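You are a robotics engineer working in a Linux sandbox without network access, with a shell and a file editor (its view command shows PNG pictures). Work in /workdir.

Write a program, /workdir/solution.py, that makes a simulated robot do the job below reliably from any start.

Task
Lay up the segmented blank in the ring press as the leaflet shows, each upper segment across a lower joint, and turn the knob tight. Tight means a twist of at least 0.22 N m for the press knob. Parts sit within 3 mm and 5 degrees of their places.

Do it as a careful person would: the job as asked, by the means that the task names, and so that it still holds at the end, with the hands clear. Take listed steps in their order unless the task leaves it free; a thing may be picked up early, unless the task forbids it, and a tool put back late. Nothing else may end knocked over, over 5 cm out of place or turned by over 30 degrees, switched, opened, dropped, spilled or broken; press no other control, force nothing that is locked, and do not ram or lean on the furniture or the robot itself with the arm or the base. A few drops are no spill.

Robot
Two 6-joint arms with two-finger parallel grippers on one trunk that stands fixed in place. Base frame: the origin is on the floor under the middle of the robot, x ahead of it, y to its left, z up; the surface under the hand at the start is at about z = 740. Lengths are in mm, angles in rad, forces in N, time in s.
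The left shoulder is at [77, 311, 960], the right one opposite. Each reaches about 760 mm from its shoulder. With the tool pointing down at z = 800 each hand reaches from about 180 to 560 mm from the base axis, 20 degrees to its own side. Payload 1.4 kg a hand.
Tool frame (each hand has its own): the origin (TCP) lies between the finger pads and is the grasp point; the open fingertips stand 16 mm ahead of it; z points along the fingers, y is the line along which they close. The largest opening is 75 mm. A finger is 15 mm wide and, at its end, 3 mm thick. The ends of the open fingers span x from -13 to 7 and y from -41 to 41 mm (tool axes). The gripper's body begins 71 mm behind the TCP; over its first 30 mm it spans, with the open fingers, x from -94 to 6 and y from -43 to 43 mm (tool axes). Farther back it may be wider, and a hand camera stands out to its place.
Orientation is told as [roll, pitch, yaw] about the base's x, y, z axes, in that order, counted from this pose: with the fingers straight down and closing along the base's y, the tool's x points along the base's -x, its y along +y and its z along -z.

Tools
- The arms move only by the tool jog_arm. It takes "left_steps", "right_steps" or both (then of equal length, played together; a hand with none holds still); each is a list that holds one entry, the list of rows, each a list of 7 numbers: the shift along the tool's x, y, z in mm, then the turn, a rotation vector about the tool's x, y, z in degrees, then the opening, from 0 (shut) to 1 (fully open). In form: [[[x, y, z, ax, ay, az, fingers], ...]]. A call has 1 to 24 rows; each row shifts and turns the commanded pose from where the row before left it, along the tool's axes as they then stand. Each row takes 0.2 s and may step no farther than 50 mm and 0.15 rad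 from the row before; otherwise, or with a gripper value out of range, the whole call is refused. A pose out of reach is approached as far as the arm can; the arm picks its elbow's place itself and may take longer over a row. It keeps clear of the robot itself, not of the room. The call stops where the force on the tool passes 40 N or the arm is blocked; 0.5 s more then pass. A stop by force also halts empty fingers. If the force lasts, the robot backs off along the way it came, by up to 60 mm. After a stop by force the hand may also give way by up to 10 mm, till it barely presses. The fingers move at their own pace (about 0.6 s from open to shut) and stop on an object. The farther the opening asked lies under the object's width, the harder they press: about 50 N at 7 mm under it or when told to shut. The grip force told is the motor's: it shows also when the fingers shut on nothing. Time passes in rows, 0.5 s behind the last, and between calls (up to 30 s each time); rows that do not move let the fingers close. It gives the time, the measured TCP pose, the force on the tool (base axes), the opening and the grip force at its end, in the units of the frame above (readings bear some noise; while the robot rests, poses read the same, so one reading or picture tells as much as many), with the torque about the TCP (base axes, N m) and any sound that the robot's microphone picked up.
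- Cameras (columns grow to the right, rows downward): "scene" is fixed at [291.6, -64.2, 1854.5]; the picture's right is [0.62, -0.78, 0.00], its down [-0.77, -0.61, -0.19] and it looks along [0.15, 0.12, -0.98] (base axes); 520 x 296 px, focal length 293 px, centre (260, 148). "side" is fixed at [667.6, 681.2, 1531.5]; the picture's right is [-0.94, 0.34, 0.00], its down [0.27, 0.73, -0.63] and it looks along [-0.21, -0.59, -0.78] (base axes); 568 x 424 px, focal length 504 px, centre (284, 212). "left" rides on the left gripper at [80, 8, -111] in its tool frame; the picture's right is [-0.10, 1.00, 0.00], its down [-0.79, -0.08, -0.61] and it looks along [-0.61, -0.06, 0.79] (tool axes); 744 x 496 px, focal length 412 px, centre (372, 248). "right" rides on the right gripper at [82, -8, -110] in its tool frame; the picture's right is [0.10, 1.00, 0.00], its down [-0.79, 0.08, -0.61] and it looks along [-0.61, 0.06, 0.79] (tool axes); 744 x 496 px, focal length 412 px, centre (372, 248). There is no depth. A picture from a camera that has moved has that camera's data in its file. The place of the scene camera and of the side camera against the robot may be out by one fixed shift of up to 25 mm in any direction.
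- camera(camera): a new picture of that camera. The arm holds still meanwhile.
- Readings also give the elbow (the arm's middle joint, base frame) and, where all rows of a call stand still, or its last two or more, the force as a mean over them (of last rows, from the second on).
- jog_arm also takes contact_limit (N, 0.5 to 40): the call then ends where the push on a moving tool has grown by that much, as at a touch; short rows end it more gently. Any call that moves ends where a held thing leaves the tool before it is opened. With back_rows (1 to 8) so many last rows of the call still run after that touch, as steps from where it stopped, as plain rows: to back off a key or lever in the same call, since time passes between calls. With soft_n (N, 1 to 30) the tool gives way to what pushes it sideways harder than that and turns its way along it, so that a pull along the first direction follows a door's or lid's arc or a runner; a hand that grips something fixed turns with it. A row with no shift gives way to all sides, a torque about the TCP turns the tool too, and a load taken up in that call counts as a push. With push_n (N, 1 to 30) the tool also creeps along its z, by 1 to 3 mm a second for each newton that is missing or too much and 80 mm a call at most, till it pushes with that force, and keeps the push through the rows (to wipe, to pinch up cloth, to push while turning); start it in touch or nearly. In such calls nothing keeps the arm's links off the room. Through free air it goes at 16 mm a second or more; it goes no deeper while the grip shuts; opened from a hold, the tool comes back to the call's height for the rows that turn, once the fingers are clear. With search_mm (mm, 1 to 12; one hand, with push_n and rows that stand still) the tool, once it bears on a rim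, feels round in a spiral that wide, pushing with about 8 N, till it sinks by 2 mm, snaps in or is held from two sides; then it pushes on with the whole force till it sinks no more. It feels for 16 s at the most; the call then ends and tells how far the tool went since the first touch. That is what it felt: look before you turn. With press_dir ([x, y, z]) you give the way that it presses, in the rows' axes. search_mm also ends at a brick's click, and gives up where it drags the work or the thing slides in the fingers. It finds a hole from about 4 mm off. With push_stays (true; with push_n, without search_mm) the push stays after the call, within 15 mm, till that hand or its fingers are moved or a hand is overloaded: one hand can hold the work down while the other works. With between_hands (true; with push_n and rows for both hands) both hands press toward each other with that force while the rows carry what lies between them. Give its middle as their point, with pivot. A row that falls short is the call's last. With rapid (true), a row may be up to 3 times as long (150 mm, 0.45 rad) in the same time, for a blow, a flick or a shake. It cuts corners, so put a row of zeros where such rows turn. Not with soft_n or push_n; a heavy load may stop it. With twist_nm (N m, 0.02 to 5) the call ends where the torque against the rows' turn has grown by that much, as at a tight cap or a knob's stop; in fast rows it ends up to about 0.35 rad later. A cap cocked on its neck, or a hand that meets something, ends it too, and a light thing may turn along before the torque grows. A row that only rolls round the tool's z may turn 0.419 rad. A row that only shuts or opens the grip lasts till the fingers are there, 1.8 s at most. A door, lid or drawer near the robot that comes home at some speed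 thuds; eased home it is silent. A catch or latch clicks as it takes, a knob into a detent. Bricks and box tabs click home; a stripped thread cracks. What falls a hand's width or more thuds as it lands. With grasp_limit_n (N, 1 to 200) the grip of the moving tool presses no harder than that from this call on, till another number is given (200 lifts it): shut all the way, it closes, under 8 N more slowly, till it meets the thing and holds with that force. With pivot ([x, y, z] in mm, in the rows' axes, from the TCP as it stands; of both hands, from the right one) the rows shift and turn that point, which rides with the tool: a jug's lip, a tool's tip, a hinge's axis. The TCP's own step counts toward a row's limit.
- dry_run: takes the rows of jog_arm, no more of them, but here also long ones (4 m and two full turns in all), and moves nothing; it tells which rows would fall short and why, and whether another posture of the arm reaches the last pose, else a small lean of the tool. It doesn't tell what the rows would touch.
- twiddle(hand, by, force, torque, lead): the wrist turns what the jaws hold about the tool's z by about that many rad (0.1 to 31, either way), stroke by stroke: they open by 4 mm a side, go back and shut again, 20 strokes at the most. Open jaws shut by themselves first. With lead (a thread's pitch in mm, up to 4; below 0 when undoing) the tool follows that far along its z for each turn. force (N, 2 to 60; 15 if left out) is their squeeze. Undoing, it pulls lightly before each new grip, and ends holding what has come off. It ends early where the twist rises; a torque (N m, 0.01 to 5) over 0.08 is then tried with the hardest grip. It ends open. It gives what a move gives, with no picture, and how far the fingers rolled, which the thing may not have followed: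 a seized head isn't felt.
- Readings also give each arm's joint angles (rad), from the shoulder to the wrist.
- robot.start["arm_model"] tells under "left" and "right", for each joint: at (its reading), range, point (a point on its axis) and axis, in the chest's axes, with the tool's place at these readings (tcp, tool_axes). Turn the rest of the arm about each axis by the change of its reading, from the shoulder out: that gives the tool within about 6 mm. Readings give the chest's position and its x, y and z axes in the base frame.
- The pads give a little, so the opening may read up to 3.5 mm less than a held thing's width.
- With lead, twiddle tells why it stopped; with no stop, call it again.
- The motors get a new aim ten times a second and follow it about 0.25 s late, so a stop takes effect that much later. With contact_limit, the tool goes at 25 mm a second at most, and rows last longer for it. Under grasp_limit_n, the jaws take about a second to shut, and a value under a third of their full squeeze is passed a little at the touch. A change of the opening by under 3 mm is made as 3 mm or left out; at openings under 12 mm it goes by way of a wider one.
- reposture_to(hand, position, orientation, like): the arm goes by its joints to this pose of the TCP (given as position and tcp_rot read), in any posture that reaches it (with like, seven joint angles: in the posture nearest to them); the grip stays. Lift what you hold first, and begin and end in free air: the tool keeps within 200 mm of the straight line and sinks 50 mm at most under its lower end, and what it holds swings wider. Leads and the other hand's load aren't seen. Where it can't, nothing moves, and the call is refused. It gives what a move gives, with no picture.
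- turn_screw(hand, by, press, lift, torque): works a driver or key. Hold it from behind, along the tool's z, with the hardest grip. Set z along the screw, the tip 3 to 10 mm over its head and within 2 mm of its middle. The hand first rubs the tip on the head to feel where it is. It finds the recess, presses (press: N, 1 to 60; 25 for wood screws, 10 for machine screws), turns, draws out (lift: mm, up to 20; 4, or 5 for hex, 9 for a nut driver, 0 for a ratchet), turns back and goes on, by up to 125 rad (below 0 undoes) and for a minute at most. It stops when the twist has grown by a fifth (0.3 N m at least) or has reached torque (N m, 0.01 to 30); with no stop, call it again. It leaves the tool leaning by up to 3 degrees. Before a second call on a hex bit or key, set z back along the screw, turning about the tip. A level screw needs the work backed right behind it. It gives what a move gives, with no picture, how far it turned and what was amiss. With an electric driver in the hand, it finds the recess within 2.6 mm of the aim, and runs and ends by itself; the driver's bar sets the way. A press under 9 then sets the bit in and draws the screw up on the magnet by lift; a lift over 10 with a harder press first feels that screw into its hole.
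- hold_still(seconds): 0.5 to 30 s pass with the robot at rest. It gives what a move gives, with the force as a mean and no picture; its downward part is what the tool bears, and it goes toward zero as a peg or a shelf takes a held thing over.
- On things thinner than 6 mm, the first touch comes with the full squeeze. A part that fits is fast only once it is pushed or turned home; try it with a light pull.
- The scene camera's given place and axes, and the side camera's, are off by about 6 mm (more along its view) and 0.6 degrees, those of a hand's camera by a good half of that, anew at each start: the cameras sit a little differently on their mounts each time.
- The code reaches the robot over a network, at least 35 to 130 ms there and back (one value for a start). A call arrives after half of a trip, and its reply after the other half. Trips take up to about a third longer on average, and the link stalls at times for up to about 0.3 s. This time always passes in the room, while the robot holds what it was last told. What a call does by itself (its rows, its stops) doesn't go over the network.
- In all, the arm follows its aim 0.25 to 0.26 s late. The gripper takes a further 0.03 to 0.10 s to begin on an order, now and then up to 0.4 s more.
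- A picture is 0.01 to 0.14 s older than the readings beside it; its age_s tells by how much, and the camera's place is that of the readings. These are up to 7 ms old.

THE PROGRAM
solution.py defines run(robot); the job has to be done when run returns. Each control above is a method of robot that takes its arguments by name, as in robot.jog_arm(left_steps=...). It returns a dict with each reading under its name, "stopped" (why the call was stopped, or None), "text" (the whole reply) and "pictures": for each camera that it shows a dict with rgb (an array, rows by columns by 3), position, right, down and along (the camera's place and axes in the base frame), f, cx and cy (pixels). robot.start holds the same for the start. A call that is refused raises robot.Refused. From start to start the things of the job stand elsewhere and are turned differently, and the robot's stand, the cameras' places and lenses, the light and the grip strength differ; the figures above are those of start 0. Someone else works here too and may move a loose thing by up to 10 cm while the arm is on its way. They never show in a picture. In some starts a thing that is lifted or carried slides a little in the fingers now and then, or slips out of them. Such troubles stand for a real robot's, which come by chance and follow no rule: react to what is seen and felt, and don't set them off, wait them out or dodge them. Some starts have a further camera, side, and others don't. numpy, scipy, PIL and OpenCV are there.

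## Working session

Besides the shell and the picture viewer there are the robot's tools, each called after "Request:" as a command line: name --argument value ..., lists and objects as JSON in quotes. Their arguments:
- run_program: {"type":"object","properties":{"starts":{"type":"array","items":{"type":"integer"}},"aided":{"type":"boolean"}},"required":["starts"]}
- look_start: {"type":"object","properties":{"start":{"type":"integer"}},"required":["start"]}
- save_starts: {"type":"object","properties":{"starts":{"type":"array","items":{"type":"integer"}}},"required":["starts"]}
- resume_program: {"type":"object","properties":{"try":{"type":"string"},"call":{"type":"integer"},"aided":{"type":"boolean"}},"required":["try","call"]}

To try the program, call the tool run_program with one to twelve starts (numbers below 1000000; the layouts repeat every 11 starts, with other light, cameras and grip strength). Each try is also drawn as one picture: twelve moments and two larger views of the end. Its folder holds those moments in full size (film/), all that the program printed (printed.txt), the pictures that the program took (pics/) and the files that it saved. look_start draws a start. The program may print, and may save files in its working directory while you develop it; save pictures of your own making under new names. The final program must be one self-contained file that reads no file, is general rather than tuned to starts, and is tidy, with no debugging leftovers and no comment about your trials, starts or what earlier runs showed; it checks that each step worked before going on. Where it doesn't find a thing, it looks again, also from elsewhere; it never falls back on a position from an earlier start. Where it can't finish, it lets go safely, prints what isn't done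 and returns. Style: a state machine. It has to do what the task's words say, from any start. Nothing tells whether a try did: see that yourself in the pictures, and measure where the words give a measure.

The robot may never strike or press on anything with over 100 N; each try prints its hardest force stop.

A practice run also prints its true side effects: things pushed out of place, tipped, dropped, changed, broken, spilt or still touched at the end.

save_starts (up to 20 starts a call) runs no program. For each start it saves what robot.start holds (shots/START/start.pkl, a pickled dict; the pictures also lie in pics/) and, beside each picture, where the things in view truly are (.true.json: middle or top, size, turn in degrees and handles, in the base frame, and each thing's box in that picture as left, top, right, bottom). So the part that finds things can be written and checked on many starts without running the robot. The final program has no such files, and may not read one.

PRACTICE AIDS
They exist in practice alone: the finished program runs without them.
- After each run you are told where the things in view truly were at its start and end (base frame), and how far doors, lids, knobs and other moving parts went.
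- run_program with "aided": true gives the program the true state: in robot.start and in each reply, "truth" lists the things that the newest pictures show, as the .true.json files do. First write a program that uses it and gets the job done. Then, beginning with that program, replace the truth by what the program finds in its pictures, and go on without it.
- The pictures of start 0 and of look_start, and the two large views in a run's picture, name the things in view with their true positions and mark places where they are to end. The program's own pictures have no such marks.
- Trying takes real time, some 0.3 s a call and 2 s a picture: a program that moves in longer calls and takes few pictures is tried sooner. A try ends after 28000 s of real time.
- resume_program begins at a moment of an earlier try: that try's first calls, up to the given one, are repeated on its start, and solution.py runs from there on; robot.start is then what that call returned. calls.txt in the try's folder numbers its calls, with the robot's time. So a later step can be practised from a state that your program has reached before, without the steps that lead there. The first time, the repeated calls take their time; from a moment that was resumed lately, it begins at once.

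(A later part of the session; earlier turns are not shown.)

```bash
cd /workdir && cat src/choose.py src/job.py
```

```text
# --------------------------------------------------------------------------- choosing how to do a step

def best_checked(scores, check, most=400):
    """The index of the best score, and that score, once each is multiplied by its costly check."""
    best = (None, 0.0)
    for i in np.argsort(-scores, axis=None)[:most]:
        if scores.flat[i] <= best[1]:
            break
        index = np.unravel_index(i, scores.shape)
        best = max(best, (index, scores.flat[i] * check(*index)), key=lambda entry: entry[1])
    return best


class Transfer:
    """A thing to be taken by an arm with one of its grasps, and either its seat or its stance on the table."""

    def __init__(self, thing, arm=None, grasp=None, seat=None, T=None):
        self.thing, self.arm, self.grasp, self.seat, self.T = thing, arm, grasp, seat, T
        self.grasps, self.in_stance = thing.grasps, thing.in_stance


class Planner:
    """Finds arms, grasps and places that are within reach and clear of everything."""
    LEAST = 0.22

    def __init__(self, scene):
        self.scene, self.arms = scene, scene.arms
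        self.random = np.random.default_rng(0)

    def whim(self, thing, shape):
        """Factors for scores that bring other ways to the fore once a thing has given trouble."""
        return 1 - min(0.15 * thing.failures, 0.6) * self.random.random(shape)

    def press_room(self, arm, press, layers=4):
        """The room around the press and its lowest layers, were it to stand at that pose."""
        scene = self.scene
        around = [(PRESS.solids, press, 0)] + [(t.shape.solids, press @ t.seat.T, 0) for t in scene.laid if t.seat.layer < layers]
        return Room(scene, arm, [scene.press, *(t for t in scene.things if norm(t.p - press[:3, 3]) < 125 or t.seat)], around)

    def seat_ratings(self, arm, seat, press):
        """For each grasp, how well the arm lays a part with it, the press standing at that pose."""
        room, grasps = self.press_room(arm, press), seat.kind.grasps
        if seat.kind.shape is not SEGMENT:
            rating = np.minimum(room.rate(press @ seat.T, grasps), room.reach(press @ seat.near(up=seat.travel) @ grasps.T))
            return np.tile(rating.reshape(-1, len(TILTS)).max(0), len(rating) // len(TILTS))
        tools = press @ seat.near(out=6, up=3) @ grasps.T
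        rating = np.minimum(room.rate(press @ seat.near(up=3), grasps), room.reach(tools))
        for g in np.flatnonzero(rating):
            rating[g] = min(rating[g], room.space(tools[g], grasps.width[g]))
        return rating

    def direct(self, things, seats):
        """The easiest transfer of one of the things straight to one of the seats, or None."""
        grasps = seats[0].kind.grasps
        puts = np.array([[self.seat_ratings(arm, seat, self.scene.press.T) for seat in seats] for arm in self.arms])
        picks = np.array([[Room(self.scene, arm).rate(t.stance, grasps) for t in things] for arm in self.arms])
        both = np.minimum(puts[:, None], picks[:, :, None])
        merits = np.array([grasps.merit * self.whim(t, len(grasps.T)) / (1 + t.failures) for t in things])
        scores = np.where(both > self.LEAST, both * merits[:, None], 0.0)
        a, t, s, g = np.unravel_index(scores.argmax(), scores.shape)
        return Transfer(things[t], self.arms[a], g, seat=seats[s]) if scores.any() else None

    def best_turn(self, arm, seat):
        """The turn (degrees) of a round part about the rod with which the arm that holds it works best."""
        turns = np.arange(0, 360, 5)
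        room, press = Room(self.scene, arm), self.scene.press.T
        tools = np.array([press @ turned(seat.near(up=up), turns) @ inv(arm.in_hand) for up in (0, seat.travel + LIFT)])
        scores = arm.ease(arm.kin.inverse(tools)).min(0) - 0.1 * np.abs(arm.kin.inverse(tools[0])[:, 4]) / DEG
        index, _ = best_checked(np.nan_to_num(scores), lambda n: room.space(tools[0, n], arm.width + SPARE))
        if index is None:
            raise Trouble(f"the {seat.kind.name} is held in a way that does not reach the rod")
        return turns[index]

    def swing(self, arm, G, highest):
        """The range of turns (degrees, clockwise) for a stroke at the knob with the tool at G in its frame, and its ease."""
        seat, turns = LEAFLET[-1][0], np.arange(0, 360, 5)
        tools = np.array([self.scene.press.T @ turned(seat.near(up=up), turns) @ G for up in (0, highest)])
        ease = arm.ease(arm.kin.inverse(tools)).min(0)
        ease[self.press_room(arm, self.scene.press.T, 3).clearance(tools[0], KNOB_OPENING) < 2] = 0.0
        for length in (120, 90, 60, 40):
            worst = np.min([np.roll(ease, k) for k in range(length // 5 + 1)], 0)
            if worst.max() > 10:
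                return turns[worst.argmax()], length, worst.max()
        return 0, 0, 0.0

    def knob_stroke(self):
        """The arm, the tool's pose in the knob's frame, and the start and length of the best stroke."""
        strokes = [(arm, G, *self.swing(arm, G, LIFT)) for arm in self.arms for G in KNOB_GRASPS.T[:len(TILTS)]]
        return max(strokes, key=lambda s: s[3] + min(s[4], 22) - tilt_of(s[1]) / DEG / 4)[:4]

    def free_spots(self, thing, press):
        """Flat places with room for the thing and for fingers around it."""
        scene, radius = self.scene, thing.shape.radius
        spots = np.mgrid[300:650:22, -350:351:28, 0:1].reshape(3, -1).T + [0, scene.home[1, 3], 0]
        free = scene.on_mat(spots, radius + 6)
        if thing.kind.material != "pale":
            free |= ~scene.on_mat(spots, -radius - 14)
        keep_off = [(T[:3, 3], 125) for T in (scene.press.T, press)]
        for centre, room in keep_off + [(t.p, t.shape.radius + 12) for t in scene.loose if t is not thing]:
            free &= norm((spots - centre)[:, :2]) > radius + room
        return spots[free] + np.outer(scene.ground(spots[free]), UP)

    def staging(self, thing, seats, press, begun=None):
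        """A transfer of the thing to a free spot from where it gets to one of the seats, or None.

        With a transfer that is begun, its arm and grasp are kept.
        """
        scene, transfer = self.scene, begun or Transfer(thing)
        grasps, flat = transfer.grasps, thing.kind.grasps
        spots = self.free_spots(thing, press) - apply(transfer.in_stance, thing.shape.corners)[:, 2].min() * UP
        poses = pose(about(2, np.arange(0, 360, 15) * DEG)[:, None], spots).reshape(-1, 4, 4)
        rooms = [Room(scene, arm, [thing], [(FULL_PRESS, press, 0)]) for arm in self.arms]
        firsts, onward = [], []
        for room in rooms:
            if begun is None:
                picks = Room(scene, room.arm).rate(thing.stance, grasps) * grasps.merit * self.whim(thing, len(grasps.T))
                firsts += [(room, grasps, g, picks[g]) for g in np.argsort(-picks)[:4] if picks[g] > 0.08]
            elif begun.arm is room.arm:
                firsts += [(room, grasps, begun.grasp, 1.0)]
        if not firsts or not len(poses):
            return None
        for room in rooms:
            puts = np.max([self.seat_ratings(room.arm, seat, press) for seat in seats], 0) * flat.merit
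            onward += [(room, flat, g, np.minimum(room.reach(poses @ flat.T[g]), puts[g])) for g in np.argsort(-puts)[:10]]
        onward_ratings = np.array([step[3] for step in onward])
        nearness = 1 - norm(poses[:, :3, 3] - thing.p) / 2500 - norm(poses[:, :3, 3] - press[:3, 3]) / 2500
        scores = np.array([room.reach(poses @ grasps.T[g]) * rating for room, _, g, rating in firsts]) * nearness
        scores *= (0.1 + onward_ratings.max(0)) * self.whim(thing, len(poses))

        def check(i, n):
            steps = [firsts[i]] + [onward[onward_ratings[:, n].argmax()]] * bool(onward_ratings[:, n].any())
            return min(room.space(poses[n] @ among.T[g], among.opening[g]) for room, among, g, _ in steps)

        index, _ = best_checked(scores, check)
        if index is None:
            return None
        room, _, transfer.grasp, _ = firsts[index[0]]
        transfer.arm, transfer.seat, transfer.T = room.arm, None, poses[index[1]]
        return transfer

    def handiness(self, thing, T):
        """How well the thing could be taken at that pose once the press is full."""
        grasps, best = thing.kind.grasps, 0.0
        for arm in self.arms:
            room = Room(self.scene, arm, [thing], [(FULL_PRESS, self.scene.press.T, 0)])
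            tools = T @ grasps.T
            best = max(best, best_checked(room.reach(tools), lambda g: room.space(tools[g], grasps.opening[g]))[1])
        return best if T[2, 2] > 0.8 else 0.0

    def press_ease(self, poses):
        """For each pose of the press, how easily (degrees from the joints' limits) the hardest open seat is reached."""
        scene, grasps = self.scene, SEGMENT_GRASPS
        worst = np.full(len(poses), 30.0)
        for seat in scene.open_seats(sum(LEAFLET[:5], [])):
            best = np.full(len(poses), -30.0)
            for arm in self.arms:
                room = Room(scene, arm, scene.things)
                tools = seat.near(out=4, up=3) @ grasps.T
                usable = (grasps.width == WIDE) | (seat is LEAFLET[0][0])
                usable[usable] = [room.space(scene.press.T @ tools[g], grasps.opening[g]) > 0.6 for g in np.flatnonzero(usable)]
                eases = [arm.ease(arm.kin.inverse(lifted(poses[:, None] @ tools[usable], up))) for up in (0, LIFT)]
                best = np.maximum(best, np.minimum(*eases).max(1, initial=-30.0))
            worst = np.minimum(worst, best)
        return worst

    def working_pose(self):
        """Where the press should stand: with every seat in easy reach, and not far from where it is."""
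        scene = self.scene
        steps = np.concatenate([circle(length, 24, 0) for length in (30, 45, 60, 72, 85, 100, 130, 170)])
        turns = np.array([0, -7, 7, -14, 14])
        poses = pose(about(2, yaw_of(scene.given) + turns * DEG)[:, None], scene.press.p + steps).reshape(-1, 4, 4)
        effort = np.repeat(np.abs(turns), len(steps)) / 3.5 + np.tile(norm(steps), len(turns)) / 12
        fit = scene.on_mat(poses[:, :3, 3], 62)
        poses, effort = poses[fit], effort[fit]
        ease = np.minimum(*(self.press_ease(turned(poses, turn)) for turn in (-3, 3)))
        return poses[(np.minimum(ease, 22) - effort - [0.7 * len(self.blockers(T)) for T in poses]).argmax()]

    def blockers(self, goal):
        """The loose things in the way of the press to the goal."""
        path = np.linspace(self.scene.press.p[:2], goal[:2, 3], 5)
        gaps = [norm(apply(t.T, t.shape.corners)[:, None, :2] - path).min(0) for t in self.scene.loose]
        return [t for t, gap in zip(self.scene.loose, gaps) if gap.min() < min(106, gap[0] - 1)]

    def rod_grasp(self, goal):
        """The transfer with which the press is best drawn to the goal, or None."""
        scene, grasps = self.scene, ROD_GRASPS
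        rooms = [Room(scene, arm) for arm in self.arms]
        ahead = [Room(scene, arm, [scene.press, *scene.laid]) for arm in self.arms]
        scores = np.array([np.minimum(room.reach(scene.press.T @ grasps.T), room.reach(goal @ grasps.T)) for room in rooms])
        index, _ = best_checked(scores * grasps.merit * self.whim(scene.press, scores.shape), lambda a, g: min(
            rooms[a].space(scene.press.T @ grasps.T[g], 30.0), ahead[a].space(goal @ grasps.T[g], 30.0)))
        return index and Transfer(scene.press, self.arms[index[0]], index[1], T=goal)

    def pulls(self, thing):
        """Shifts that would make the thing handier, or topple it if it lies on its side, with their gains."""
        scene = self.scene
        if thing.upright:
            pulls = np.concatenate([circle(length, 16, 0) for length in (30, 50, 75)])
            farness = np.min([norm((thing.p + pulls - arm.kin.base)[:, :2]) for arm in self.arms], 0)
            gains = np.array([self.handiness(thing, shift(pull) @ thing.T) for pull in pulls])
            gains += 0.4 * np.clip((farness.max() - farness) / 150, 0, 1) ** 2 + 0.02
            gains *= np.where(scene.on_mat(thing.p + pulls, 12) == scene.on_mat(thing.p), 1.0, 0.4)
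        else:
            pulls = np.outer((26, -26), unit(thing.T[:3, 2] * (1, 1, 0)))
            gains = np.array([0.3 + scene.on_mat(thing.p + pull) + 0.3 * scene.on_mat(thing.p + pull, 20) for pull in pulls])
        room, outline = Room(scene, self.arms[0], [thing]), at_height(apply(thing.T, thing.shape.dots), MAT_Z + 8)
        for i, pull in enumerate(pulls):
            gaps = room.gaps(outline + np.linspace(0.2 * pull, 1.1 * pull, 6)[:, None])
            gains[i] *= np.clip(gaps.min() / 5, 0.05, 1) * (1 - norm(pull) / 300) * scene.on_table(thing.p + 1.3 * pull)
        return pulls, gains * self.whim(thing, len(gains))

    def rake(self, thing):
        """An arm, a pose of its shut fingers behind the thing's top and their stroke from there; or None."""
        scene, dots = self.scene, apply(thing.T, thing.shape.dots)
        top = dots[dots[:, 2] > dots[:, 2].max() - 12]
        level, middle = top[:, 2].max(), apply(thing.T, thing.shape.middle * UP)
        manners = np.array(list(itertools.product((0, -20, 20, -40, 40), (0, 20, 35, 45, 52, 58, 63),
                                                  (0, -45, 45, -90, 90, -105, 105))))
        backs = np.array([4, 9, 15, 22])
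        pulls, gains = self.pulls(thing)
        best = (0.0,)
        for arm in self.arms:
            line = math.degrees(math.atan2(*(middle - arm.kin.base)[1::-1]))
            hands = np.array([tool_pose((0, 0, 0), line + turn, tilt, spin) for turn, tilt, spin in manners])
            lowest = apply(hands, [(x, y, 16) for x in (-6.5, 6.5) for y in (-3, 3)])[..., 2].min(1)
            touch = apply(hands, [(0, 0, 16)])[:, 0]
            touch = touch - hands[:, :3, 2] * np.maximum((touch[:, 2] - lowest - 7) / hands[:, 2, 2], 0)[:, None]
            hands = shift(np.c_[middle[:2] - touch[:, :2], level - 11 - lowest]) @ hands
            with_it, without = Room(scene, arm), Room(scene, arm, [thing])
            for i in np.argsort(-gains)[:10]:
                way = unit(pulls[i])
                behind = ((middle - top) @ way).max()
                starts = shift(-np.outer(behind + 3 + backs, way))[:, None] @ hands
                ends = shift(pulls[i] - (behind + 5) * way) @ hands
                scores = np.minimum(with_it.reach(starts), without.reach(ends)) * (1 - manners[:, 1] / 250) * gains[i]
                scores *= (1 - backs[:, None] / 100) * self.whim(thing, scores.shape)
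                index, score = best_checked(np.where(scores > best[0], scores, 0.0), lambda b, n: min(
                    with_it.space(starts[b, n], 0.0, 4.0), without.space(ends[n], 0.0, 4.0),
                    without.space((starts[b, n] + ends[n]) / 2, 0.0, 4.0)), 250)
                if score > best[0]:
                    best = (score, arm, starts[index], (ends[index[1]] - starts[index])[:3, 3])
        return best[1:] or None


# --------------------------------------------------------------------------- the job

class Job:
    """The state machine: each state does its part and returns the next state, or None at the end."""
    MOST_STATES, MOST_FAILURES, MOST_SEARCHES = 500, 12, 27

    def __init__(self, worker):
        self.worker, self.scene = worker, worker.scene
        self.planner = Planner(self.scene)
        self.transfer, self.press_goal = None, None
        self.inspected, self.tight, self.undone = set(), False, "the work took too many steps"
        self.calibrations = self.searches = self.troubles_in_a_row = 0
        self.spot = np.array([570, 0, MAT_Z])

    def run(self, state):
        for _ in range(self.MOST_STATES):
            if state is None:
                break
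            try:
                LOG("state", state.__name__)
                state = state()
                self.troubles_in_a_row = 0
            except Trouble as trouble:
                LOG("TROUBLE", trouble)
                self.troubles_in_a_row += 1
                state = self.recover if self.troubles_in_a_row < 6 else self.give_up(trouble)
            if STOP(self): break  # dev
        self.finish()

    def give_up(self, why):
        self.undone = why

    def calibrate(self):
        self.calibrations += 1
        if self.worker.calibrate() or self.calibrations > 3:
            return self.survey if self.scene.press is not None else self.give_up("the press was not found")
        return self.calibrate

    def survey(self):
        self.worker.survey()
        LOG("FOUND", len(self.scene.things), [k.name for k in self.scene.missing()])
        return self.choose

    def search(self):
        """Looks on the press, or where the table has been seen least."""
        self.searches += 1
        if self.searches % 3 == 0:
            self.worker.look_over_press(self.scene.arms[self.searches % 2])
        else:
            self.worker.look_over(self.scene.least_seen(self.spot), vary=1.0)
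        LOG("SEARCH", [k.name for k in self.scene.missing()])
        return self.choose

    def choose(self):
        """Decides what has to be done next."""
        save(self.worker, self)  # dev
        scene, planner = self.scene, self.planner
        self.transfer, seats = None, scene.next_seats()
        if not seats:
            return self.tighten
        for thing in [scene.press, *scene.things]:
            if thing.failures > self.MOST_FAILURES:
                return self.give_up(f"the {thing.kind.name} could not be handled")
        kind = seats[0].kind
        things = [t for t in scene.loose if t.kind is kind]
        if not scene.missing():
            self.searches = 0
        elif self.searches < (self.MOST_SEARCHES // 3 if things else self.MOST_SEARCHES):
            return self.search
        if not things:
            return self.give_up(f"no further {kind.name} was found")
        if scene.strays:
            stray = max(scene.strays, key=lambda t: t.p[2] - 5 * t.failures)
            return self.bring([stray], scene.seats_for(stray, seats))
        if kind in (MAPLE, PADAUK, TOP_PLATE) and kind not in self.inspected and not any(t.kind is kind for t in scene.laid):
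            return self.inspect
        if self.press_goal is None and planner.press_ease(scene.press.T[None])[0] < 12 - 2 * scene.press.failures:
            self.press_goal = planner.working_pose()
        if self.press_goal is not None:
            blockers = planner.blockers(self.press_goal)
            return self.shift_aside(blockers[0]) if blockers else self.draw_press
        for thing in scene.loose:
            if thing.failures < self.MOST_FAILURES / 2 and planner.handiness(thing, thing.T) < 0.3:
                return self.shift_aside(thing)
        return self.bring(things, seats)

    def bring(self, things, seats):
        """Has one of the things laid in one of the seats, or else put where it can be taken from."""
        ready = [t for t in things if seats and t.kind is seats[0].kind and t.upright]
        self.transfer = self.planner.direct(ready, seats) if ready else None
        if self.transfer is not None:
            return self.pick
        return self.shift_aside(min(things, key=lambda t: norm(t.p - self.scene.press.p) + 100 * t.failures))

    def staging(self, thing, begun=None):
        scene = self.scene
        seats = next(step for step in [scene.next_seats(), *map(scene.open_seats, LEAFLET)] if step and step[0].kind is thing.kind)
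        return self.planner.staging(thing, seats, scene.press.T if self.press_goal is None else self.press_goal, begun)

    def shift_aside(self, thing):
        """Has the thing put on a free spot; it is raked if it has to topple or cannot be grasped."""
        thing.failures += 0.5
        astray = thing in self.scene.strays
        self.transfer = self.staging(thing) if thing.upright or astray else None
        if self.transfer is not None:
            return self.pick
        self.transfer, self.spot = Transfer(thing), thing.p
        if astray and self.scene.press.failures < self.MOST_FAILURES / 3:
            self.scene.press.failures += 1
            raise Trouble(f"the {thing.kind.name} on the press cannot be grasped")
        return self.rake

    def pick(self):
        transfer = self.transfer
        self.spot = transfer.thing.p
        LOG("pick", transfer.thing.kind.name[:3], transfer.thing.p.round(), transfer.arm.name, transfer.grasp, transfer.seat and SEATS.index(transfer.seat))
        self.worker.pick(transfer.arm, transfer.thing, transfer.grasp)
        if transfer.seat is None:
            return self.put_down
        return {TOP_PLATE: self.lay_plate, STAR_KNOB: self.start_knob}.get(transfer.thing.kind, self.lay_segment)

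    def put_down(self):
        transfer = self.transfer
        self.spot = transfer.T[:3, 3]
        self.worker.put_down(transfer.arm, transfer.T @ transfer.grasps.T[transfer.grasp], transfer.T @ transfer.in_stance)
        LOG("STAGED", transfer.thing.kind.name[:3], transfer.thing.p.round())
        return self.choose

    def lay_segment(self):
        self.inspected.clear()
        self.spot = self.scene.press.p
        self.worker.lay_segment(self.transfer.arm, self.transfer.seat)
        return self.choose

    def inspect(self):
        if self.worker.inspect(max(t.seat.layer for t in self.scene.laid)):
            self.inspected.add(self.scene.next_seats()[0].kind)
        return self.choose

    def lay_plate(self):
        arm, seat = self.transfer.arm, self.transfer.seat
        self.spot = self.scene.press.p
        self.worker.lay_plate(arm, seat, self.planner.best_turn(arm, seat))
        return self.choose

    def start_knob(self):
        arm, seat = self.transfer.arm, self.transfer.seat
        start, length, _ = self.planner.swing(arm, inv(arm.in_hand), seat.travel + 22)
        if not length:
            raise Trouble("the knob is held in a way that does not reach the rod")
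        self.spot = self.scene.press.p
        self.worker.start_knob(arm, seat, start, length)
        return self.choose

    def tighten(self):
        knob = self.scene.the(STAR_KNOB)
        self.transfer, self.spot = Transfer(knob), self.scene.press.p
        arm, G, start, length = self.planner.knob_stroke()
        if not length or knob.failures > self.MOST_FAILURES:
            return self.give_up("the knob could not be turned")
        self.tight = self.worker.tighten(arm, G, start, length)
        LOG("TIGHT", self.tight)
        PROBE(self, arm, G, start)  # dev
        return None if self.tight else self.give_up("the knob does not get tight")

    def rake(self):
        thing = self.transfer.thing
        plan = self.planner.rake(thing)
        if plan is None:
            raise Trouble(f"the {thing.kind.name} is out of reach")
        before = thing.p  # dev
        LOG("RAKE", thing.kind.name[:3], thing.p.round(), round(tilt_of(thing.T) / DEG), plan[0].name, plan[2][:2].round(), round(tilt_of(plan[1]) / DEG))
        self.worker.rake(thing, *plan)
        self.worker.look_over(thing.p, 30, vary=0.5)
        LOG("  NOW", *[(t.p - before, round(tilt_of(t.T) / DEG)) for t in self.scene.loose if t.kind is thing.kind and norm(t.p - thing.p) < 80])
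        return self.choose

    def draw_press(self):
        self.transfer, self.press_goal = self.planner.rod_grasp(self.press_goal), None
        self.spot = self.scene.press.p
        self.scene.press.failures += 1
        if self.transfer is None:
            raise Trouble("the press is out of reach")
        self.worker.draw_press(self.transfer.arm, self.transfer.grasp, self.transfer.T)
        return self.choose

    def recover(self):
        """After any trouble: frees the hands and looks again at the press and at the place of the trouble."""
        scene, worker, transfer = self.scene, self.worker, self.transfer
        if scene.press is None:
            return self.calibrate
        if transfer is not None:
            transfer.thing.failures += 1
        for arm in scene.arms:
            if arm.held is not None and arm.width < 12:
                LOG("LOST", arm.held.kind.name)
                scene.forget([arm.held])
                self.spot, arm.held = arm.T[:3, 3] * (1, 1, 0) + MAT_Z * UP, None
                scene.unseen[:] = 1.0
            worker.clear(arm)
        if transfer is not None and transfer.arm is not None and transfer.arm.held is not None:
            if self.staging(transfer.thing, transfer) is None:
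                return self.give_up(f"there is no room to put the {transfer.thing.kind.name} down")
            return self.put_back
        return self.look_again

    def put_back(self):
        self.put_down()
        return self.look_again

    def look_again(self):
        scene = self.scene
        self.transfer, self.searches = None, 0
        self.inspected.clear()
        scene.forget(scene.strays)
        if norm((self.spot - scene.press.p)[:2]) > 90:
            self.worker.look_over(self.spot, 35, vary=1.0)
        self.worker.look_over_press(scene.arms[self.worker.random.integers(2)])
        return self.choose

    def finish(self):
        """Takes the hands away, empty, and tells what is not done."""
        for arm in self.scene.arms:
            try:
                self.worker.clear(arm)
                if arm.held is not None:
                    self.worker.set_aside(arm)
                self.worker.park(arm)
            except Trouble as trouble:
                print(f"The {arm.name} hand is not clear: {trouble}.")
        if not self.tight:
            left = [seat.kind.name for step in LEAFLET for seat in self.scene.open_seats(step)]
            print(f"Not done: {self.undone}. Not laid: {', '.join(left) or 'nothing'}. The knob is not known to be tight.")
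```

```bash
cd /workdir && sed -n 1,330p src/skills.py
```

```text
# --------------------------------------------------------------------------- moving and looking

class Mover:
    """Takes the arms around the scene and finds things with their cameras."""
    PRESS_VIEWS = ((330, 0, 15, 0), (300, 35, 35, 20), (240, 0, 60, -30), (300, -35, 35, 30), (360, -15, 45, -35), (250, 15, 45, 0))

    def __init__(self, robot):
        self.scene = Scene(robot)
        self.arms = self.scene.arms
        self.busy = list(self.arms)
        self.random = np.random.default_rng(0)

    def room(self, arm):
        other = self.scene.other(arm)
        return Room(self.scene, arm, [other.held], whole_hand(other.side, other.T, other.width))

    def move(self, arm, q, opening=None):
        """Takes the arm to the joints by a free way."""
        if arm.ease(q) < 0.5:
            raise Trouble(f"the {arm.name} arm does not reach that far")
        if arm not in self.busy:
            self.busy.append(arm)
        load = None if arm.held is None else apply(arm.in_hand, arm.held.shape.dots)
        arm.follow(self.room(arm).way(q, max(arm.width, opening or 0.0), load), opening=opening)

    def travel(self, arm, T, opening=None):
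        """Takes the tool to the pose, the other arm having made room."""
        self.park(self.scene.other(arm))
        self.move(arm, arm.kin.inverse(T), opening)

    def withdraw(self, arm):
        arm.follow(Room(self.scene, arm).way_out(arm.width), 14)

    def clear(self, arm):
        """Lets go of anything that the hand does not carry, and takes it up out of the work."""
        if arm.held is None and arm.opening == 0 and arm.width > 3:
            arm.grip(arm.width + SPARE)
        if arm in self.busy and arm.T[2, 3] < MAT_Z + ROD_TOP + 30:
            self.withdraw(arm)

    def park(self, arm):
        if arm in self.busy:
            self.move(arm, arm.kin.inverse(tool_pose((290, 470 * arm.side, 950), 35 * arm.side, 10)))
            self.busy.remove(arm)

    def nearest_arm(self, spot):
        free = [arm for arm in self.arms if arm.held is None]
        return min(free, key=lambda arm: norm(spot - arm.kin.base))

    def look_at(self, arm, spot, distance, turn=0.0, steepest=15, spin=0.0, opening=0.0, alone=True):
        """A view of the spot, or None if the arm cannot get one."""
        if alone:
            self.park(self.scene.other(arm))
        q = self.room(arm).viewpoint(spot, distance, turn, steepest, spin, opening)
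        if q is None:
            return None
        self.move(arm, q)
        if arm.opening != opening:
            arm.grip(opening)
        return self.scene.look(arm)

    def calibrate(self):
        """Finds the press, and the errors of both arms from how they see it; tells whether all views agree."""
        scene, sightings = self.scene, []

        def sight(arm, view):
            fit = scene.sight_press(view) if view is not None else Fit(None)
            if fit.quality > 0.7:
                sightings.append((arm, arm.joints, inv(view.T) @ squared_up(fit.T)))
                scene.press = Thing(RING_PRESS, calibrate(self.arms, sightings)[0])
                if scene.first_sighting is None:
                    scene.first_sighting, scene.home = sightings[0], scene.press.T

        first_y = 60 if scene.press is None else scene.press.p[1]
        for distance, y in itertools.product((380, 320), (first_y, 220, -120, -260, 340)):
            spot = np.array([570, y, MAT_Z])
            if not sightings:
                sight(self.nearest_arm(spot), self.look_at(self.nearest_arm(spot), spot, distance))
        if not sightings:
            return False
        first = sightings[0][0]
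        for arm, views in ((first, self.PRESS_VIEWS[:-1]), (scene.other(first), self.PRESS_VIEWS), (first, self.PRESS_VIEWS[-1:])):
            for view in views:
                sight(arm, self.look_at(arm, scene.press.p + 20 * UP, *view))
        misses = calibrate(self.arms, sightings)[1]
        arm, joints, seen = scene.first_sighting
        home = arm.kin.forward(joints + arm.bend(joints)) @ arm.mount @ seen
        scene.given = scene.press.T
        scene.home = scene.given if norm((home - scene.given)[:2, 3]) < 10 else shift((*home[:2, 3], MAT_Z))
        LOG("CAL", len(sightings), misses.max(), scene.press.p, (scene.home - scene.given)[:2, 3])
        return misses.max() < 6 and all(sum(s[0] is arm for s in sightings) >= 3 for arm in self.arms)

    def survey(self):
        scene = self.scene
        for arm in sorted(self.arms, key=lambda arm: arm not in self.busy):
            ys = [y for y in scene.home[1, 3] + np.array([-360, -130, 130, 360]) if self.nearest_arm(np.array([500, y, MAT_Z])) is arm]
            for x, y in [(660, y) for y in ys] + [(370, y) for y in ys[::-1]]:
                view = self.look_at(arm, np.array([x, y, MAT_Z]), 340)
                if view is not None:
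                    scene.take_stock(view)

    def look_over(self, spot, forget=0.0, vary=0.0):
        """Takes stock of the things around the spot, afresh of those within forget (mm); vary picks another view."""
        scene, arm = self.scene, self.nearest_arm(spot)
        turn, steepest, spin = vary * self.random.uniform((-30, -10, -20), (30, 20, 20))
        view = (self.look_at(arm, spot, 265, turn, 25 + int(steepest), spin) or self.look_at(arm, spot, 320)
                or self.look_at(arm, spot, 400))
        if view is not None:
            scene.forget([t for t in scene.loose if norm((t.p - spot)[:2]) < forget])
            scene.take_stock(view, thorough=True)

    def look_over_press(self, arm):
        """Finds the press from afar, and takes stock of what lies on it and around it."""
        scene, other = self.scene, self.scene.other(arm)
        turn, steepest = self.random.uniform((-25, 20), (25, 45))
        for eye, view in itertools.product((arm, other), ((290, turn, int(steepest)), (330, 0, 25), (400, 25, 35))):
            view = self.look_at(eye, scene.press.p + 25 * UP, *view, opening=Arm.OPEN)
            if view is not None and self.sees_press(view, 12):
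                return scene.take_stock(view, thorough=True)
        raise Trouble("the press is not to be seen")

    def sees_press(self, view, reach=6):
        """Corrects the pose of the press, which is sought farther off if it is not within reach (mm)."""
        scene, press = self.scene, self.scene.press
        fit = search(view, PRESS, [press.T], int(reach * view.scale_at(press.p)), (reach, reach, 3, 1.5, 1.5, 4), scene.bodies(press))
        if fit.quality < 0.6:
            LOG("press?", fit.quality)
            fit = max(fit, scene.sight_press(view), key=lambda fit: fit.quality)
        LOG("press", view, press, fit)
        if fit.quality < 0.55 or tilt_of(fit.T) > 5 * DEG:
            return False
        scene.move_press(squared_up(fit.T, yaw_of(press.T)))
        return True

    def refit(self, view, thing, reach):
        """Corrects the pose of a thing that lies within reach (mm) of where it was."""
        if thing is self.scene.press:
            if not self.sees_press(view, reach):
                raise Trouble("the press is not where it was")
            return
        ray = unit(thing.p - view.eye)
        guesses = [shift(ray * depth) @ turned(thing.T, turn) for turn in (0, -6, 6) for depth in (0, -5, 5)]
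        fit = search(view, thing.shape, guesses, int(reach * view.scale_at(thing.p)), (reach, reach, 4, 6, 6, 10),
                     self.scene.bodies(thing), keep=5)
        LOG("refit", view, thing, fit)
        if fit.quality < 0.5:
            raise Trouble(f"the {thing.kind.name} is not where it was")
        thing.T = fit.T

    def sight_held(self, arm, view, reach):
        """Finds the held thing in the hand, where it may have slid and turned."""
        thing = arm.held
        thing.T = arm.T @ arm.in_hand
        others, axes = self.scene.bodies(thing), arm.T[:3, :3]
        fit = search(view, thing.shape, [thing.T], int(reach * view.scale_at(thing.p)), (reach, 1.0, reach, 2, 8, 2), others, axes)
        if fit.quality < 0.6:
            swings = arm.T @ pose(about(1, np.array([0, -8, 8, -16, 16, -25, 25]) * DEG)) @ arm.in_hand
            wider = search(view, thing.shape, list(swings), int(12 * view.scale_at(thing.p)), (9, 2, 9, 5, 10, 5), others, axes, 5)
            fit = wider if wider.quality > fit.quality + 0.05 else fit
        LOG("held", view, thing, fit)
        if fit.quality < 0.42:
            raise Trouble(f"the {thing.kind.name} is not in the hand as it should be")
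        thing.T, arm.in_hand = fit.T, inv(arm.T) @ fit.T


# --------------------------------------------------------------------------- handling loose things

class Handler(Mover):
    """Picks things up, puts them down and slides them over the table."""

    def reach_down(self, arm, thing, G, opening):
        """Brings the open fingers around the thing, to the pose G in the frame of its stance."""
        grasps = thing.grasps
        self.travel(arm, lifted(thing.stance @ G, LIFT), opening)
        for _ in range(3):
            self.refit(self.scene.look(arm), thing, 16)
            if thing.grasps is not grasps:
                raise Trouble(f"the {thing.kind.name} does not lie as it seemed to")
            if norm((thing.stance @ G - arm.T)[:2, 3]) < 7:
                break
            arm.line(lifted(thing.stance @ G, LIFT - 4))
        goal = thing.stance @ G
        arm.line(lifted(goal, 2.5))
        arm.settle(goal, arm.weights(WORLD, (2.5, 2.5, 1.5, 3, 3, 3)))
        LOG("at grasp", difference(goal, arm.T))

    def pick(self, arm, thing, g):
        """Takes the thing with its grasp number g and lifts it."""
        G, width = thing.grasps.T[g], thing.grasps.width[g]
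        self.reach_down(arm, thing, G, width + SPARE)
        arm.grip(0.0)
        LOG("width", arm.width)
        if abs(arm.width + 1.0 - width) > 3.5:
            raise Trouble(f"the fingers missed the {thing.kind.name}")
        arm.held, thing.seat = thing, None
        arm.in_hand = inv(nudged(G, difference(thing.stance @ G, arm.T) * [1, 0, 1, 0, 1, 0])) @ thing.in_stance
        arm.line(lifted(arm.T, LIFT - 2), 14)
        self.sight_held(arm, self.scene.look(arm), 6)

    def let_go(self, arm):
        thing, arm.held = arm.held, None
        thing.T = arm.T @ arm.in_hand
        arm.grip(arm.width + SPARE)

    def put_down(self, arm, goal, T):
        """Sets the held thing down on the table, with the tool at the goal and the thing near the pose T."""
        scene, thing = self.scene, arm.held
        self.travel(arm, lifted(goal, LIFT))
        self.sight_held(arm, scene.look(arm), 3)
        arm.line(lifted(goal, -1.0 - min(scene.hover(thing.shape, goal @ arm.in_hand), 2.0)))
        self.let_go(arm)
        thing.T = pose(T[:3, :3], (*thing.p[:2], T[2, 3]))
        self.withdraw(arm)
        self.refit(scene.look(arm), thing, 8)

    def set_aside(self, arm):
        """Sets the held thing down as it is turned, on the freest spot of the table within reach."""
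        scene, thing = self.scene, arm.held
        tools = shift(scene.spots - (arm.T @ arm.in_hand)[:3, 3]) @ arm.T
        tools = shift(-np.outer(scene.hover(thing.shape, tools @ arm.in_hand), UP)) @ tools
        room = Room(scene, arm)
        free = room.reach(tools) * scene.may_lie(scene.spots) * room.gaps(scene.spots + 12 * UP)
        goal = tools[(free + 0.01 * room.reach(tools)).argmax()]
        self.put_down(arm, goal, goal @ arm.in_hand)

    def rake(self, thing, arm, T, stroke):
        """Sets the shut fingers behind the thing at the pose T and draws them along the stroke."""
        before = thing.p
        self.travel(arm, lifted(T, 26), 0.0)
        self.refit(self.scene.look(arm), thing, 16)
        T = shift(thing.p - before) @ T
        arm.line(T, 7)
        arm.settle(T, arm.weights(WORLD, (3, 3, 2, 4, 4, 4)), 2)
        rise = 0.0 if thing.upright else 9.0
        path = [(0.3, 0.0), (0.65, rise), (1.0, rise), (0.93, rise + 3), (0.9, LIFT)]
        arm.trace([shift(share * stroke + height * UP) @ T for share, height in path], 6)
        thing.T = shift(stroke - 12 * unit(stroke)) @ thing.T

    def draw_press(self, arm, g, goal):
        """Slides the press by its rod to the goal."""
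        scene, G = self.scene, ROD_GRASPS.T[g]
        self.reach_down(arm, scene.press, G, 30.0)
        arm.grip(0.0)
        LOG("width", arm.width)
        if not 3 < arm.width < 11:
            raise Trouble("the fingers missed the rod")
        hold, aim = inv(scene.press.T) @ arm.T, goal
        for _ in range(5):
            arm.line(aim @ hold, 6)
            guess = arm.T @ inv(hold)
            scene.move_press(pose(about(2, yaw_of(guess)), (*guess[:2, 3], MAT_Z)))
            self.refit(scene.look(arm), scene.press, 14)
            miss = difference(scene.press.T, goal)
            LOG("DRAWN", miss)
            if norm(miss[:2]) < 6 and abs(miss[5]) < 3 * DEG:
                break
            hold = inv(scene.press.T) @ arm.T
            aim = nudged(goal, 0.3 * miss * [1, 1, 0, 0, 0, 1])
        arm.grip(30.0)
        self.refit(scene.look(arm), scene.press, 8)
        self.withdraw(arm)


# --------------------------------------------------------------------------- building up in the press

class Worker(Handler):
    """Lays the parts in the press and turns the knob."""
    TWIST, MOST_STROKES = 0.3, 36

    def tool_for(self, arm, T):
        """The pose of the tool that puts the held thing at the pose T in the press's frame."""
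        return self.scene.press.T @ T @ inv(arm.in_hand)

    def sight_over_press(self, arm, reach=6):
        """Finds the held thing and the press in one picture of the hand's own camera."""
        view = self.scene.look(arm)
        self.sight_held(arm, view, 3)
        self.refit(view, self.scene.press, reach)

    def hold_at(self, arm, T, slack, sight, height=0.0, looks=5):
        """Brings the held thing by sight to a pose in the press's frame, or to a height from which to land there."""
        scene = self.scene
        for left in range(looks, -1, -1):
            sight(arm)
            goal, weights = arm.above(self.tool_for(arm, T), height), arm.weights((scene.press.T @ T)[:3, :3], slack, height > 0)
            misses = weights @ arm.twist(arm.T, goal)
            LOG("hold", difference(scene.press.T @ T, arm.held.T), misses.round(1).tolist())
            if np.abs(misses).max() < 1.15 or not left:
                return
            if (goal - arm.T)[2, 3] > 1.4 * slack[2]:
                arm.line(lifted(goal, 2), 7)
            arm.settle(goal, weights)

    def touch_down(self, arm, T):
        """Sets the held segment down on the lower ring at the pose T, again if it does not come to rest there."""
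        for attempt in range(4):
            if attempt:
                arm.tap(arm.shoulder_step(4.5))
            self.hold_at(arm, T, (0.6, 0.6, 2.0, 2.0, 1.3, 1.2), self.sight_over_press, 4.2)
            arm.land(self.tool_for(arm, T)[2, 3])
            self.sight_over_press(arm)
            miss = difference(self.scene.press.T @ T, arm.held.T)
            LOG("landed", miss)
            if norm(miss[:2]) < 0.9 + 0.25 * attempt and miss[2] < 2.2 and abs(miss[5]) < 2.2 * DEG:
                return

    def between_neighbours(self, seat):
        """The pose near an upper seat that leaves a segment some play between its neighbours as they lie."""
        scene = self.scene
        neighbours = [t.body for t in scene.laid if seat.adjoins(t.seat)]

        def merit(place):
            play = scene.gap(SEGMENT, scene.press.T @ seat.near(*place), neighbours)
            return min(play, 0.65) - 0.1 * math.hypot(place[0], place[1] - 0.4) ** 2

        return seat.near(*max(itertools.product(np.arange(-4, 5) * 0.3, np.arange(1, 6) * 0.35), key=merit))

    def fit_laid(self, view, thing):
        """The best fit of a segment in or on its seat, and whether it lies flat there."""
        seat, press, others = thing.seat, self.scene.press.T, self.scene.bodies(thing)
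        places = [press @ seat.near(along, 0.5 * seat.layer) for along in (0, -2, 2)]
        spread = (2, 2, 0.3, 0.3, 0.3, 3) if seat.layer else (1, 0.6, 0.3, 0.3, 0.3, 1)
        flat = search(view, SEGMENT, places, 4 + 3 * seat.layer, spread, others, places[0][:3, :3])
        leans = ((1.5, 3, 14, 0), (-1.5, 3, -14, 0), (0, 2.5, 0, -6), (0, 2.5, 0, 6), (2, 5.6, 0, 0))
        if seat.layer:
            leans = ((-5, 0, 0, 0), (6, 0, 0, 0), (2, 6, 0, 14), (2, 6, 0, -14))
        fits = [search(view, SEGMENT, [press @ seat.near(0, *lean)], 7, (3, 3, 3, 6, 6, 3), others) for lean in leans]
        fit = max(fits, key=lambda fit: fit.quality)
```

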